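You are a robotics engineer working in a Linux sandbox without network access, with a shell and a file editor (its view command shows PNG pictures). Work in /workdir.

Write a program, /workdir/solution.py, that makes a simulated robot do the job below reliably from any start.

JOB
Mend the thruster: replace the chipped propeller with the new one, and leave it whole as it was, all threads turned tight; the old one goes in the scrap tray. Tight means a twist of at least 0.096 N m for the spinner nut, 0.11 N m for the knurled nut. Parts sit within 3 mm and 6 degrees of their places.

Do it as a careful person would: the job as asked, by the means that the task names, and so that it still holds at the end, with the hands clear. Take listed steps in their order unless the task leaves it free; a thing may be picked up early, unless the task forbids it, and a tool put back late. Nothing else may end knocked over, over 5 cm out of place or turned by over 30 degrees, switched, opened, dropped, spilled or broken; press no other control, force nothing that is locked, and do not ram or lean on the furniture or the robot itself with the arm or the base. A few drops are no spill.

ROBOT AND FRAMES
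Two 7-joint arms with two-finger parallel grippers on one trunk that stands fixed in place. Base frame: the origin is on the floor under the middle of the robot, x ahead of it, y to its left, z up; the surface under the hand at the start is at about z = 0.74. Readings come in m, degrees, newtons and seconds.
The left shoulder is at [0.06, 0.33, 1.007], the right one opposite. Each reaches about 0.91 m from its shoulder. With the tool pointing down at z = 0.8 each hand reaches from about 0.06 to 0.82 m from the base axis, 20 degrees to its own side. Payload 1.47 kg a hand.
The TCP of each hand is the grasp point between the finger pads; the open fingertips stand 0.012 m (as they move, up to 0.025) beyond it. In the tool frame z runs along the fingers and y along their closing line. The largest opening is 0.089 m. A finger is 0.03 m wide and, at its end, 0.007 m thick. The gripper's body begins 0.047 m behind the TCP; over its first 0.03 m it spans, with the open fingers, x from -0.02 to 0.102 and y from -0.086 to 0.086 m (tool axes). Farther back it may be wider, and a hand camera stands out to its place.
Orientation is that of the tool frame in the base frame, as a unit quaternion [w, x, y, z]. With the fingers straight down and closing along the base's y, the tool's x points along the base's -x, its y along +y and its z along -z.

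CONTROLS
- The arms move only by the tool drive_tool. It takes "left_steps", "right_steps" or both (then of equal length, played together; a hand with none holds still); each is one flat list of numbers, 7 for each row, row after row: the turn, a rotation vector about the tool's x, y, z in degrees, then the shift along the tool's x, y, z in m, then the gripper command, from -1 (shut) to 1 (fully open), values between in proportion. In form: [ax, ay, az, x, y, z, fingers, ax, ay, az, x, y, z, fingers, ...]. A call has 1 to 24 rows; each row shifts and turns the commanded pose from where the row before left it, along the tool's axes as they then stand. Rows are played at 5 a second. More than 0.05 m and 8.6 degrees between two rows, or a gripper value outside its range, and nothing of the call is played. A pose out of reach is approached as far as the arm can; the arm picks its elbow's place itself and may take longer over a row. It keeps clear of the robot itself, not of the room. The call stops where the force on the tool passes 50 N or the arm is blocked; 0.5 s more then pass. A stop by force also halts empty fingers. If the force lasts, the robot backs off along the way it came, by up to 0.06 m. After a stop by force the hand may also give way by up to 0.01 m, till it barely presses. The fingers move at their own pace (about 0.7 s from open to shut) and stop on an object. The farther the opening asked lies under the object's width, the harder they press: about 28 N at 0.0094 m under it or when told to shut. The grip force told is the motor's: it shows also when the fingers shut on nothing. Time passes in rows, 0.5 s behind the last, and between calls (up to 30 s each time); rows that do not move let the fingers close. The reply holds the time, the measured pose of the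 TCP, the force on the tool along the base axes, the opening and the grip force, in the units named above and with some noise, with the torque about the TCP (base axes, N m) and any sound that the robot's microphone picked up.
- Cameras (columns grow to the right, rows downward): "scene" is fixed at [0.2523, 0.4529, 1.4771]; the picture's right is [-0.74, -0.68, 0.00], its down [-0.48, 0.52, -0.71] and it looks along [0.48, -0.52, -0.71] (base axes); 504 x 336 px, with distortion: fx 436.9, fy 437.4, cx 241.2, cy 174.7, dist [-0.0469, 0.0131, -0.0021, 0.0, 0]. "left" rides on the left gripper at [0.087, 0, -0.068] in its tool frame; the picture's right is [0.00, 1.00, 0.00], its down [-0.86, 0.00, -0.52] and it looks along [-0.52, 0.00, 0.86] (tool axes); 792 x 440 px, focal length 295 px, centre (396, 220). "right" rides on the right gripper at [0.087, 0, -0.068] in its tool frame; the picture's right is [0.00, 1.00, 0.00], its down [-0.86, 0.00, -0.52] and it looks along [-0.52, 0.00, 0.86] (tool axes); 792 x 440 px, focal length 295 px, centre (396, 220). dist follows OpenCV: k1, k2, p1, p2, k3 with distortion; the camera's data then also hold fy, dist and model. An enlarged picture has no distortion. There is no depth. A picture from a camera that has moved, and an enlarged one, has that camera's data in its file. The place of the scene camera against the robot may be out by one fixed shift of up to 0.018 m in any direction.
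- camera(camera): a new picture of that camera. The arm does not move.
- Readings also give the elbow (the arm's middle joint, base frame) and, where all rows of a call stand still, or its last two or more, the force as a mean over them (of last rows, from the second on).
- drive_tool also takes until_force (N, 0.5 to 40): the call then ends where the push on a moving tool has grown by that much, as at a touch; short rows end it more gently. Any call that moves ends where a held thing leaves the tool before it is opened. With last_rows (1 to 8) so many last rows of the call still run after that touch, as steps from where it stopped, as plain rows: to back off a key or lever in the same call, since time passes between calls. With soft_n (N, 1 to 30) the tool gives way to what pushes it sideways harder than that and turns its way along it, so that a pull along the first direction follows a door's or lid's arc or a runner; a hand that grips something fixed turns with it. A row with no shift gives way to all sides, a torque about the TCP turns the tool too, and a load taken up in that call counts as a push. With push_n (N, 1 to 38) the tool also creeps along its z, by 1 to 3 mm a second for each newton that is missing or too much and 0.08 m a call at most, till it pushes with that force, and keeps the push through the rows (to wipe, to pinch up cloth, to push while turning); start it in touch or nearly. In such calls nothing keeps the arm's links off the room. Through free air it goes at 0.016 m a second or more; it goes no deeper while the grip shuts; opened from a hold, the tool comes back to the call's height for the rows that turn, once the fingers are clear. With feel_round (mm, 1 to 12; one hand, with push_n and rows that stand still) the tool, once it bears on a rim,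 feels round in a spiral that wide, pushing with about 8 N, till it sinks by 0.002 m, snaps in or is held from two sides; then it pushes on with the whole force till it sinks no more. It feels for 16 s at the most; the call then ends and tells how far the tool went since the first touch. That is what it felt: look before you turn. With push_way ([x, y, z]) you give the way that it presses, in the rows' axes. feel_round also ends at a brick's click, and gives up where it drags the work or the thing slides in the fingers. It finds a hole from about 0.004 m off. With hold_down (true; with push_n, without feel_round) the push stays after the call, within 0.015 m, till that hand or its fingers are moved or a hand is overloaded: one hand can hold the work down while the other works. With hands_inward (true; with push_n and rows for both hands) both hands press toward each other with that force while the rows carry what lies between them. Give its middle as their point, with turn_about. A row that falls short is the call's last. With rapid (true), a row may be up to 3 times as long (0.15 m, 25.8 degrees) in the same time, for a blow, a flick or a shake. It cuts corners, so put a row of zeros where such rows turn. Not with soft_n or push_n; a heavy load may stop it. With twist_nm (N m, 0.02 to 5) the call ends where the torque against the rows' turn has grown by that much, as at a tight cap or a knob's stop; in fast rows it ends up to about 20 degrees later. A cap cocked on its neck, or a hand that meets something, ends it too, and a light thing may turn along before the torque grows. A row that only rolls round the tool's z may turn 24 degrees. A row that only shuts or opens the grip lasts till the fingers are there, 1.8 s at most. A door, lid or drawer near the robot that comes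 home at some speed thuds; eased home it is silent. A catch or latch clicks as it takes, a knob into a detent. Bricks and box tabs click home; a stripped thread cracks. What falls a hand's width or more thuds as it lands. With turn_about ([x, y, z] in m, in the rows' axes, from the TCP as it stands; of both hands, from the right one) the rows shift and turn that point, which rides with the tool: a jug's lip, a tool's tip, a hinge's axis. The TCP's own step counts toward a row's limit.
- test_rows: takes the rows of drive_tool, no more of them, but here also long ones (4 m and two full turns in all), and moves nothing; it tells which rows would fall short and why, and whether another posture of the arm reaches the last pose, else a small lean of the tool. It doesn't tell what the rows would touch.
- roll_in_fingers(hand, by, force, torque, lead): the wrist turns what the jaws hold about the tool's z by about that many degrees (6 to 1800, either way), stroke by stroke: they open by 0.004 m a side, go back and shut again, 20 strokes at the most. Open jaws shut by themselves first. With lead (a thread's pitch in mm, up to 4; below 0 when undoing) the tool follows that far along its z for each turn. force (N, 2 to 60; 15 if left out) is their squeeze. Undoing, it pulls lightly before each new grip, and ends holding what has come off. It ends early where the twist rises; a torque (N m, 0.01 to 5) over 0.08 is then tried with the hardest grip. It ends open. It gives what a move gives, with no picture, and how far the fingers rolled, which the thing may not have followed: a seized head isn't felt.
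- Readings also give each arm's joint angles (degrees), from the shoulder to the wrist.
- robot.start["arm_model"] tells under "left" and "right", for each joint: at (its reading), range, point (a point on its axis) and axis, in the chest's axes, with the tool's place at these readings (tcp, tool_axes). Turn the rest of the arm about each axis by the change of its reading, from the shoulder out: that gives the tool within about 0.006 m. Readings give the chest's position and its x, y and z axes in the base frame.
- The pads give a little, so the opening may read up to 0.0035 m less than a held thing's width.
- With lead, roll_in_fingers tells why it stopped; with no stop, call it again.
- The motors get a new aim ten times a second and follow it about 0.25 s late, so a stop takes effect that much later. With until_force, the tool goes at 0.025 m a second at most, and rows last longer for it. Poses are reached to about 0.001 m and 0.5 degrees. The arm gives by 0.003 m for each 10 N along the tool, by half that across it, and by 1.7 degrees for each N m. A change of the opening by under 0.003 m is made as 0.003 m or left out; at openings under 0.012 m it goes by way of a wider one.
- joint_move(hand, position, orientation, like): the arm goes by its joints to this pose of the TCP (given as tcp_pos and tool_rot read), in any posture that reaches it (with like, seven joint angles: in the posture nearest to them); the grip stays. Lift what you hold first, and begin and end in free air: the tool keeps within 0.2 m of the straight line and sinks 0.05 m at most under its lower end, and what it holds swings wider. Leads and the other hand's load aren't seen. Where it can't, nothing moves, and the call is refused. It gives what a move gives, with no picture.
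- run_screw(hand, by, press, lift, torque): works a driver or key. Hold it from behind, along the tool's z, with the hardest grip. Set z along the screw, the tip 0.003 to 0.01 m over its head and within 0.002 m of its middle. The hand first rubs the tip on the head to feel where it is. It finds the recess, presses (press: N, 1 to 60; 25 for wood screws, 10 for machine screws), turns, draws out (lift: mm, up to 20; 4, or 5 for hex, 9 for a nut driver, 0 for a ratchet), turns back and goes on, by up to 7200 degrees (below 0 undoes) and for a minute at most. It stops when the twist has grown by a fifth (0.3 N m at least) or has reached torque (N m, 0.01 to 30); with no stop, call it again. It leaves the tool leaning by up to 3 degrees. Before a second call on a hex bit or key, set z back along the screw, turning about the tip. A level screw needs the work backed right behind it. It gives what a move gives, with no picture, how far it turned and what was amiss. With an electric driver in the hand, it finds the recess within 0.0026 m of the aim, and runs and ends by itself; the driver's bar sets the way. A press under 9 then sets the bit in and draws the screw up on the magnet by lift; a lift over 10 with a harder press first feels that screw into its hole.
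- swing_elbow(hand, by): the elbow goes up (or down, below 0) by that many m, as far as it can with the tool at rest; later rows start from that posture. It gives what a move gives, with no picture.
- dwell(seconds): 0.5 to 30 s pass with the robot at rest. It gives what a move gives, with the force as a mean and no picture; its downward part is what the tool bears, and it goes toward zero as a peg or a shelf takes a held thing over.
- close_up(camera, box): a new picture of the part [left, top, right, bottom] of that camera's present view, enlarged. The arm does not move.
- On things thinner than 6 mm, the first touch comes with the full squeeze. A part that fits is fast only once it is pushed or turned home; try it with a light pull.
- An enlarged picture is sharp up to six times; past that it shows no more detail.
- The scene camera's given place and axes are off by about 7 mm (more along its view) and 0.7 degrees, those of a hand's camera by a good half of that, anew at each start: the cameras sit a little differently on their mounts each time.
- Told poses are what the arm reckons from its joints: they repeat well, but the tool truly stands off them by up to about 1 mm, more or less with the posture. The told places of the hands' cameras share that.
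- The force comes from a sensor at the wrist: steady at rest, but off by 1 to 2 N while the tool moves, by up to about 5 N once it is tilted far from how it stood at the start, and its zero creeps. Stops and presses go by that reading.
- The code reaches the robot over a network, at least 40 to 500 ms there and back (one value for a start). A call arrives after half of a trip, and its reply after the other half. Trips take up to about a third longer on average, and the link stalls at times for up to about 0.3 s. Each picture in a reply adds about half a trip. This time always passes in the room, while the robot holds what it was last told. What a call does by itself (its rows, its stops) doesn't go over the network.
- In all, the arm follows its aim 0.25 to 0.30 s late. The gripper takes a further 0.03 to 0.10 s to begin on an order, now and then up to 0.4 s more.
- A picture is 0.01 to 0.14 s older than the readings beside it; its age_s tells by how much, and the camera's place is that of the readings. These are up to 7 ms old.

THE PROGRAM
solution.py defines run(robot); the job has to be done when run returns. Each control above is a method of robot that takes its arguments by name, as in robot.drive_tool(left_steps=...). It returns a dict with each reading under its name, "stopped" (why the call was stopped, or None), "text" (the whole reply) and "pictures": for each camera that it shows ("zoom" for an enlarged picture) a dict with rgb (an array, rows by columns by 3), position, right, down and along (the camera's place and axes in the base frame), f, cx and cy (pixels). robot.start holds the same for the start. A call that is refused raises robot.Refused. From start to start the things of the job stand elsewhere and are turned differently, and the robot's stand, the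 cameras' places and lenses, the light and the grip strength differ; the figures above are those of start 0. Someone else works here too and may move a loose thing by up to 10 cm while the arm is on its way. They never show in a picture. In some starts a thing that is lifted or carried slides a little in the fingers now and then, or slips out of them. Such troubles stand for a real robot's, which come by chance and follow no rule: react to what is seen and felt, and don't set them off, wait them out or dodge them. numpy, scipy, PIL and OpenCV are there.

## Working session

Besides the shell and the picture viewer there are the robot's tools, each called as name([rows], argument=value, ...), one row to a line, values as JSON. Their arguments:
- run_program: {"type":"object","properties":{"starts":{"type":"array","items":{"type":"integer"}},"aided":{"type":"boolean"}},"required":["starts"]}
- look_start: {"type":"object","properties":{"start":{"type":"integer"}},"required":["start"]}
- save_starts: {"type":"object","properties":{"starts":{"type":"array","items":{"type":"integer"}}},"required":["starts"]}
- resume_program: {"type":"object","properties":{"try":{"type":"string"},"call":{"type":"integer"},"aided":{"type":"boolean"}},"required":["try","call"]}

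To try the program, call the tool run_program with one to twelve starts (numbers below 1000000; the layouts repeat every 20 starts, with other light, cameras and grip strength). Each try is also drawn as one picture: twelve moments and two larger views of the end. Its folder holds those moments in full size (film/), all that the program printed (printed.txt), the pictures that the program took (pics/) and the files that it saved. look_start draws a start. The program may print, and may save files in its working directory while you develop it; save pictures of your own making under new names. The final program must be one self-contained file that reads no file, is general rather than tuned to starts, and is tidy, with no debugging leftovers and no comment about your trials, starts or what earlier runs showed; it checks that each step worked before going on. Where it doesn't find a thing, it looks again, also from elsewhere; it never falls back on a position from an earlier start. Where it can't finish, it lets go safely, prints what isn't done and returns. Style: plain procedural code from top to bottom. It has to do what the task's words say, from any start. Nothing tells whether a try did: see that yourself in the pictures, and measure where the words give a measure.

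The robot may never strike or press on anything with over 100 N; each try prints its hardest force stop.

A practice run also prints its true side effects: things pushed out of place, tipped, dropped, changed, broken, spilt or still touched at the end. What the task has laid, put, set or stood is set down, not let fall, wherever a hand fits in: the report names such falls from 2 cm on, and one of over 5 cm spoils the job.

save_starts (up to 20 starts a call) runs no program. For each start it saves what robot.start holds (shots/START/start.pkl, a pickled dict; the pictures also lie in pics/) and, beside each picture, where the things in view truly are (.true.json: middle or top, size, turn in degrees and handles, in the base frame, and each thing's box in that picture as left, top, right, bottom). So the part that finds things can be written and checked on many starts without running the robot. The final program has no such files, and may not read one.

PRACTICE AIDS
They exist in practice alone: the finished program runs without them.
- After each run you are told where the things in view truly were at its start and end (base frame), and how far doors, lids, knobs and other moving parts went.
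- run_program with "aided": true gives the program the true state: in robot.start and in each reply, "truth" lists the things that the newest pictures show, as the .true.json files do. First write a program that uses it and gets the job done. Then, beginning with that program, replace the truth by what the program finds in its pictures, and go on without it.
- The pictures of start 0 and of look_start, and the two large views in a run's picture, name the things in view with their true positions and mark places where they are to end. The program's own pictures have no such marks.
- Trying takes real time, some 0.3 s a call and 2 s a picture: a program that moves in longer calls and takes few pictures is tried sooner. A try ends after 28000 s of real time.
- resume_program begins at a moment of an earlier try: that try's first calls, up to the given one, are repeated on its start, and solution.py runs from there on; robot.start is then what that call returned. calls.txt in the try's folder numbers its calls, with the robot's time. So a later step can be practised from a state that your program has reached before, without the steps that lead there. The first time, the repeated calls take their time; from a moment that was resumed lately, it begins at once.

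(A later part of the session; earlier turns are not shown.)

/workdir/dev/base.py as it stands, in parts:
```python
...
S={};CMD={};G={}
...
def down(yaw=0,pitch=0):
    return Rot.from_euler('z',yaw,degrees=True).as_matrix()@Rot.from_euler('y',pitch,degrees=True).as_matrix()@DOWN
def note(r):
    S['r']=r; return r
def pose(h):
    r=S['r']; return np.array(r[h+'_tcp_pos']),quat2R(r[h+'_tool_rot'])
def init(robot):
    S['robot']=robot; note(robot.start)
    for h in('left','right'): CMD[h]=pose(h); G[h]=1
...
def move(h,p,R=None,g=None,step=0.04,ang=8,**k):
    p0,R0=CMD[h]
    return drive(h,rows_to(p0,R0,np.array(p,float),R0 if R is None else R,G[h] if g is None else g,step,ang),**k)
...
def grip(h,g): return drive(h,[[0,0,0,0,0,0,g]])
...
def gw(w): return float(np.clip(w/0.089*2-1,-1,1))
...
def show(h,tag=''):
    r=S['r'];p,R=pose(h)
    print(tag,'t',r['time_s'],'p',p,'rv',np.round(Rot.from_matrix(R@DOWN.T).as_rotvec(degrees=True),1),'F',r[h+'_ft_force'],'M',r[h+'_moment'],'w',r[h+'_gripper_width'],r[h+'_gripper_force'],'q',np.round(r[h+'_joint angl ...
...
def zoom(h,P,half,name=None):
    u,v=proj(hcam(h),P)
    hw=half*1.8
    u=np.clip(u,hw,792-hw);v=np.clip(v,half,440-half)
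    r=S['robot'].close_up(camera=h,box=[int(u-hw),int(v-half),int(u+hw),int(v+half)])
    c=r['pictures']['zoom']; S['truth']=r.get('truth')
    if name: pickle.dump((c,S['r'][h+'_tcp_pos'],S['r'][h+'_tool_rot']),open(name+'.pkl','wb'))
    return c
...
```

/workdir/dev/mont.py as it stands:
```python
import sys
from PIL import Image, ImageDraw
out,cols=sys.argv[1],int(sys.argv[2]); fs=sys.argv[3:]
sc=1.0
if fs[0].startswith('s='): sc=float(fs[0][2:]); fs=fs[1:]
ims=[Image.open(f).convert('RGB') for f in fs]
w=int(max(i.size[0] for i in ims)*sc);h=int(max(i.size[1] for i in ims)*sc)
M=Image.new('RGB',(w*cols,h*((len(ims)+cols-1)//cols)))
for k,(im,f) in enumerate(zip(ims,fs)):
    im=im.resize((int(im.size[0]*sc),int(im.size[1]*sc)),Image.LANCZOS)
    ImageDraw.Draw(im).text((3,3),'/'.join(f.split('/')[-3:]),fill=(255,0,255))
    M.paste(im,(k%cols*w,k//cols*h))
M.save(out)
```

```bash
cd /workdir; for D in $(ls -d runs/* | tail -3 | head -2); do echo $D; cat $D/printed.txt; done
```

```text
runs/006_start1
 t 9.1 p [ 0.5342 -0.1658  0.8555] rv [ 0.2  0.1 -0.2] F [-2.4, 0.7, 0.6] M [0.11, 0.01, 0.01] w 0.0221 27.8 q [  64   20  -48  118   20   50 -175] 
[(2.7, -0.03), (5.8, -0.04), (8.6, -0.05), (12.0, -0.04), (14.9, 0.0), (17.7, -0.03), (20.7, -0.03), (23.7, -0.02), (26.7, -0.02), (29.7, -0.02), (32.9, 0.01), (36.0, -0.02)]
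    truth [('knurled nut', [0.535, -0.074, 0.836], -90.0, 0), ('knurled nut', [0.535, -0.166, 0.836], -54.0, 0)]
[(32.9, 0.02), (30.0, 0.02), (26.9, 0.03), (24.0, -0.01), (21.0, 0.04), (17.9, 0.03), (14.9, 0.04), (12.1, 0.05), (8.8, 0.07), (6.1, 0.08), (3.2, 0.06), (0.1, 0.06), (-3.0, 0.05), (-6.0, 0.06), (-8.8, 0.17), (-11.9, 0.16)]
    truth [('knurled nut', [0.535, -0.074, 0.836], -90.0, 0), ('knurled nut', [0.535, -0.166, 0.836], -99.0, 0)]
 t 38.0 p [ 0.5353 -0.166   0.8556] rv [ 0.   0.1 61.4] F [0.2, 0.0, -0.1] M [0.02, 0.03, 0.0] w 0.034 0.0 q [ -46   91  104  112  -86  104 -175] right hand out of reach, approached as far as the arm can: row 4 (row 4: joint 7 at its end (1 is at the shoulder); short by 0.0 m and 8.0 degrees)
out t 40.1 p [ 0.5349 -0.1657  0.8554] rv [ 0.   0.1 61.3] F [-0.8, 0.0, 0.0] M [0.05, 0.24, -0.05] w 0.0207 27.3 q [ -46   91  104  112  -85  104 -175] right hand out of reach, approached as far as the arm can: row 1 (row 1: joint 7 at its end (1 is at the shoulder); short by 0.0 m and 24.0 degrees)
out t 49.3 p [ 0.5346 -0.1664  0.856 ] rv [ 0.2  0.2 61.3] F [0.2, 0.6, -3.2] M [0.21, 0.09, 0.0] w 0.0204 28.0 q [ -46   91  105  112  -85  104 -175] 
out t 58.5 p [ 0.5346 -0.1661  0.8577] rv [ 0.   0.1 61.3] F [-0.2, 0.8, 0.2] M [-0.07, -0.04, -0.02] w 0.0218 27.7 q [ -46   91  105  112  -86  104 -175] 
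out t 68.7 p [ 0.5348 -0.166   0.8585] rv [ 0.1  0.  61.5] F [0.3, 0.4, -3.1] M [-0.04, -0.07, 0.02] w 0.0218 28.0 q [ -46   91  105  112  -86  104 -175] 
out t 79.5 p [ 0.5349 -0.1658  0.86  ] rv [ 0.   0.1 61.4] F [0.5, 0.5, -3.1] M [0.02, 0.0, 0.02] w 0.0204 27.7 q [ -46   91  105  112  -86  105 -175] 
out t 89.5 p [ 0.5347 -0.1666  0.8617] rv [ 0.2  0.1 61.4] F [-0.4, 1.0, -2.5] M [-0.05, 0.0, -0.01] w 0.0218 28.0 q [ -46   92  106  112  -85  105 -175] 
    truth [('knurled nut', [0.535, -0.074, 0.836], -90.0, 0), ('knurled nut', [0.535, -0.166, 0.839], 98.0, 0)]
76.51107621192932
in t 102.8 p [ 0.5351 -0.1661  0.8617] rv [ 0.   0.  91.2] F [0.0, 0.7, 3.1] M [-0.01, 0.02, 0.02] w 0.0218 27.3 q [-49  78  98 112 -76  93 153] 
in t 113.2 p [ 0.535  -0.1662  0.8605] rv [ 0.  -0.1 91.1] F [-0.2, 1.6, 2.9] M [0.04, -0.04, 0.02] w 0.0204 28.1 q [-49  79  98 112 -77  93 153] 
in t 122.8 p [ 0.535  -0.1659  0.8592] rv [-0.1  0.3 91.2] F [-1.2, -0.8, 3.9] M [0.05, 0.09, -0.02] w 0.0218 28.3 q [-48  79  98 112 -77  94 154] 
in t 132.4 p [ 0.5351 -0.166   0.8573] rv [ 0.1  0.  91.5] F [-0.6, 0.6, 0.3] M [-0.02, 0.02, -0.02] w 0.0218 28.3 q [-49  80  98 112 -77  94 153] 
in t 141.6 p [ 0.5353 -0.1663  0.8556] rv [ -0.1  -0.3 121.8] F [0.0, 1.2, 0.2] M [-0.12, 0.01, -0.06] w 0.0204 28.1 q [-48  82  99 112 -79  95 123] stopped in row 14 (right hand): the torque grew by the amount asked; the commanded pose is now the measured one
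    truth [('knurled nut', [0.535, -0.074, 0.836], -90.0, 0), ('knurled nut', [0.535, -0.166, 0.836], -82.0, 0)]
stops so far: 1, the hardest at 59 N
stops so far: 1, the hardest at 59 N
stops so far: 1, the hardest at 59 N
stops so far: 1, the hardest at 59 N
stops so far: 1, the hardest at 59 N
stops so far: 1, the hardest at 59 N
stops so far: 1, the hardest at 59 N
stops so far: 1, the hardest at 59 N
stops so far: 1, the hardest at 59 N
stops so far: 1, the hardest at 59 N
stops so far: 2, the hardest at 59 N | stopped in row 1 (right hand): the force on the tool passed its limit at 52 N (the readings are from after the stop); the commanded pose is now the measured one
stops so far: 2, the hardest at 59 N
stops so far: 2, the hardest at 59 N
stops so far: 2, the hardest at 59 N
stops so far: 2, the hardest at 59 N
stops so far: 2, the hardest at 59 N
stops so far: 2, the hardest at 59 N
stops so far: 2, the hardest at 59 N
stops so far: 2, the hardest at 59 N
stops so far: 2, the hardest at 59 N
stops so far: 2, the hardest at 59 N
stops so far: 2, the hardest at 59 N
stops so far: 2, the hardest at 59 N
stops so far: 2, the hardest at 59 N
stops so far: 2, the hardest at 59 N
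stops so far: 2, the hardest at 59 N
stops so far: 2, the hardest at 59 N
stops so far: 2, the hardest at 59 N
stops so far: 2, the hardest at 59 N
stops so far: 2, the hardest at 59 N
[(140.0, 1.1), (136.3, 1.26), (132.8, 1.43), (129.5, 1.87), (125.5, 1.65), (121.0, 1.62), (117.1, 1.65), (113.9, 1.97), (110.1, 2.01), (106.9, 2.41), (105.0, 1.01), (99.4, 0.01), (95.2, 0.02), (91.2, 0.03), (87.4, 0.03), (83.5, 0.06), (79.3, 0.04), (75.3, 0.02), (71.0, -0.01), (67.3, 0.03), (63.4, 0.04), (59.5, 0.02), (55.3, 0.02), (51.1, 0.01), (47.3, 0.0), (43.2, 0.0), (39.0, -0.01), (35.0, -0.02), (30.9, -0.01), (27.0, 0.03)]
    truth [('knurled nut', [0.535, -0.074, 0.836], -90.0, 0), ('knurled nut', [0.535, -0.166, 0.837], 51.0, 0)]
runs/006_start10
 t 7.8 p [ 0.5848 -0.0662  0.856 ] rv [ 0.   0.2 -0.1] F [0.1, 0.6, 0.0] M [-0.08, -0.03, 0.01] w 0.0221 28.6 q [  63   38  -46   95   31   61 -172] 
[(3.1, -0.01), (5.8, -0.06), (9.1, -0.03), (11.8, -0.02), (14.9, -0.02), (17.7, -0.04), (20.8, -0.02), (23.9, -0.04), (27.0, -0.02), (29.7, -0.03), (32.8, -0.01), (35.9, -0.03)]
    truth [('knurled nut', [0.585, 0.026, 0.836], -90.0, 0), ('knurled nut', [0.585, -0.066, 0.836], -54.0, 0)]
[(33.0, 0.01), (30.3, 0.0), (27.2, -0.02), (23.9, -0.02), (21.0, 0.03), (17.9, 0.02), (15.3, 0.03), (12.4, 0.03), (9.2, 0.06), (6.3, 0.05), (3.3, 0.04), (0.0, -0.02), (-2.7, 0.08), (-5.8, 0.08), (-8.9, 0.09), (-11.5, 0.16)]
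    truth [('knurled nut', [0.585, 0.026, 0.836], -90.0, 0), ('knurled nut', [0.585, -0.066, 0.836], -100.0, 0)]
 t 37.0 p [ 0.5857 -0.0668  0.8563] rv [ 0.4 -0.1 61.3] F [-0.1, 0.0, -0.2] M [-0.01, -0.04, 0.0] w 0.0341 0.0 q [ -26   87  101   91  -86  101 -176] right hand out of reach, approached as far as the arm can: row 4 (row 4: joint 7 at its end (1 is at the shoulder); short by 0.0 m and 9.0 degrees)
out t 39.0 p [ 0.5852 -0.0664  0.8558] rv [ 0.2  0.  60.8] F [1.1, 0.6, -0.3] M [0.02, -0.05, -0.02] w 0.0208 27.3 q [ -26   87  101   91  -86  101 -175] right hand out of reach, approached as far as the arm can: row 1 (row 1: joint 7 at its end (1 is at the shoulder); short by 0.0 m and 24.0 degrees)
out t 48.2 p [ 0.5852 -0.0661  0.8561] rv [ 0.1  0.2 61.1] F [-0.5, 0.4, -2.0] M [-0.01, 0.0, -0.01] w 0.0203 27.7 q [ -25   87  101   90  -87  101 -175] 
out t 58.0 p [ 0.5849 -0.0666  0.8576] rv [ 0.2  0.  61.2] F [0.2, 0.7, -3.3] M [0.05, 0.03, -0.01] w 0.0216 28.0 q [ -26   87  102   91  -87  101 -176] 
out t 68.8 p [ 0.5852 -0.0663  0.8587] rv [ 0.2 -0.1 61.2] F [-0.2, 0.7, -3.5] M [-0.06, -0.14, -0.01] w 0.0216 27.9 q [ -26   87  102   91  -87  102 -176] 
out t 79.6 p [ 0.585  -0.0664  0.8607] rv [ 0.1  0.2 61.2] F [0.2, 0.8, -3.9] M [-0.07, -0.02, 0.01] w 0.0203 28.2 q [ -25   87  102   90  -87  102 -176] 
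out t 89.4 p [ 0.5848 -0.0664  0.8623] rv [ 0.1  0.  61.1] F [0.4, -0.3, -0.7] M [-0.02, 0.01, 0.0] w 0.0216 28.1 q [ -25   88  103   90  -87  103 -175] 
    truth [('knurled nut', [0.585, 0.026, 0.836], -90.0, 0), ('knurled nut', [0.585, -0.066, 0.839], 98.0, 0)]
76.53652882575989
in t 102.7 p [ 0.5851 -0.0661  0.8622] rv [ 0.1  0.1 90.9] F [0.5, 0.4, 1.6] M [-0.03, 0.05, 0.01] w 0.0216 28.0 q [-26  82  97  90 -82  97 154] 
in t 113.1 p [ 0.5848 -0.0662  0.8613] rv [ 0.   0.1 91. ] F [0.3, 0.4, 2.1] M [-0.06, -0.06, 0.01] w 0.0203 28.1 q [-26  82  97  90 -82  98 154] 
in t 122.9 p [ 0.5847 -0.0659  0.8589] rv [-0.1  0.1 91. ] F [0.5, 1.0, -0.8] M [-0.05, -0.09, 0.0] w 0.0216 28.3 q [-26  83  98  91 -82  98 154] 
in t 131.9 p [ 0.585  -0.0664  0.8582] rv [-0.1  0.1 90.8] F [1.0, 0.4, 1.9] M [-0.02, 0.04, 0.01] w 0.0216 27.7 q [-26  83  98  91 -83  98 155] 
in t 141.0 p [ 0.5848 -0.0664  0.8571] rv [  0.3   0.  118.4] F [0.1, 0.3, -0.1] M [0.01, 0.04, -0.03] w 0.0203 27.4 q [-26  83  98  91 -83  98 127] stopped in row 14 (right hand): the torque grew by the amount asked; the commanded pose is now the measured one
    truth [('knurled nut', [0.585, 0.026, 0.836], -90.0, 0), ('knurled nut', [0.585, -0.066, 0.836], -85.0, 0)]
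[(36.0, 0.04), (32.0, -0.04), (28.0, 0.05), (24.0, 0.05), (20.3, 0.11), (16.2, 0.15), (12.3, 0.13), (8.5, 0.16), (4.4, 0.23), (0.6, 0.23), (-3.4, 0.31), (-7.3, 0.29), (-11.3, 0.3), (-15.2, 0.3), (-19.1, 0.34), (-23.3, 0.46), (-27.3, 0.39), (-31.2, 0.3), (-35.5, 0.3), (-39.6, 0.24), (-43.5, 0.23), (-47.6, 0.19), (-52.0, 0.1), (-56.1, 0.1), (-60.1, 0.03), (-63.9, -0.1), (-67.6, 0.24), (-71.2, 0.36), (-75.3, 0.33), (-79.1, 0.33)]
    truth [('knurled nut', [0.585, 0.026, 0.836], -90.0, 0), ('knurled nut', [0.585, -0.066, 0.836], -136.0, 0)]
```

```bash
cd /workdir
cat dev/base.py > solution.py; cat >> solution.py <<'E'
def run(robot):
    init(robot)
    T={t['name']:t for t in robot.start['truth']}
    C=np.array(T['propeller nozzle']['centre']); N=np.array(T['new propeller']['centre'])
    LOG=[]
    def snap(h,tag,P=None,half=80):
        if P is None:
            r=robot.camera(camera=h); c=r['pictures'][h]; S['truth']=r['truth']
        else: c=zoom(h,P,half)
        c=dict(c); c['rgb']=cv2.imencode('.png',c['rgb'])[1]
        LOG.append(dict(tag=tag,hand=h,cam=c,p=pose(h)[0],R=pose(h)[1],w=S['r'][h+'_gripper_width'],q=S['r'][h+'_joint angles'],truth=S['truth']))
        pickle.dump(LOG,open('log.pkl','wb'))
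        return {t['name']:t for t in S['truth']}
    move('left',[0.35,0.38,1.08],down(),1)
    h='right'
    def at(x,y,z): return np.array([C[0]+x,C[1]+y,z])
    move(h,at(-0.08,0,1.05),down()); TT=snap(h,'over')
    print('leaflet',TT.get('leaflet',{}).get('centre',np.zeros(3))-C,TT.get('leaflet',{}).get('yaw'),TT.get('leaflet',{}).get('size'))
    for yaw,z in[(0,0.98),(0,0.90),(-80,0.90),(-160,0.90),(-240,0.90),(-240,0.98)]:
        move(h,at(0,0,z),down(yaw),ang=23 if z==CMD[h][0][2] else 8); snap(h,'cal',at(0,0,0.84),95 if z<0.95 else 65)
    move(h,at(0,0,0.98),down(0),ang=23); show(h)
    if N[1]>C[1]+0.03:
        move(h,[0.35,-0.38,1.08]); h='left'
    sp=[at(-0.13,-0.03,0),at(-0.13,0.1,0)]
    for k in range(6):
        move(h,[N[0],N[1],0.90],down(),gw(0.045)); t=snap(h,'prop',N,60).get('new propeller')
        if t is None or np.linalg.norm(np.array(t['centre'])-N)>0.004:
            t=snap(h,'lost').get('new propeller'); print(k,'MOVED',N,t and (t['centre'],t['tilt']))
            if t is None: return
            N=np.array(t['centre']); move(h,[N[0],N[1],0.90])
        if t['tilt']>5 or np.linalg.norm(N[:2]-C[:2])<0.075: print('tilted or near',t); snap(h,'tilted',N,40); return
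        move(h,[N[0],N[1],0.82]);t=snap(h,'near',N,60).get('new propeller')
        if np.linalg.norm(np.array(t['centre'])-N)>0.004: print(k,'MOVED late',N,t['centre']); N=np.array(t['centre']); move(h,[N[0],N[1],0.82])
        move(h,[N[0],N[1],0.78],step=0.02);grip(h,-1)
        d=sp[k%2]; lost=False
        for i,(P,st) in enumerate([([N[0],N[1],0.89],0.02),([d[0],d[1],0.89],0.04),([d[0],d[1],0.79],0.02)]):
            r=move(h,P,step=st)
            if r['stopped']: show(h,f'{k} {i} STOP')
            if i or r['stopped']:
                t=snap(h,'held',pose(h)[0]+[0,0,-0.02],60).get('new propeller')
                e=None if t is None else np.array(t['centre'])-pose(h)[0]+[0,0,0.027]
                if e is None or np.abs(e).max()>0.0017 or t['tilt']>2: print(k,i,'t',r['time_s'],'inhand',e,t and t['tilt'],r[h+'_gripper_width'],r[h+'_gripper_force'])
                if e is None or np.abs(e).max()>0.02: lost=True; break
        if lost:
            note(robot.dwell(seconds=1)); show(h,'after')
            move(h,[*pose(h)[0][:2],0.98],g=1); t=snap(h,'lost').get('new propeller'); print('  now',t)
            if t is None: return
            N=np.array(t['centre']); continue
        move(h,[d[0],d[1],0.775],step=0.003,until_force=3); grip(h,gw(0.04)); move(h,[d[0],d[1],0.9]); N=np.array([d[0],d[1],0.753])
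E
```

```text
(no output)
```

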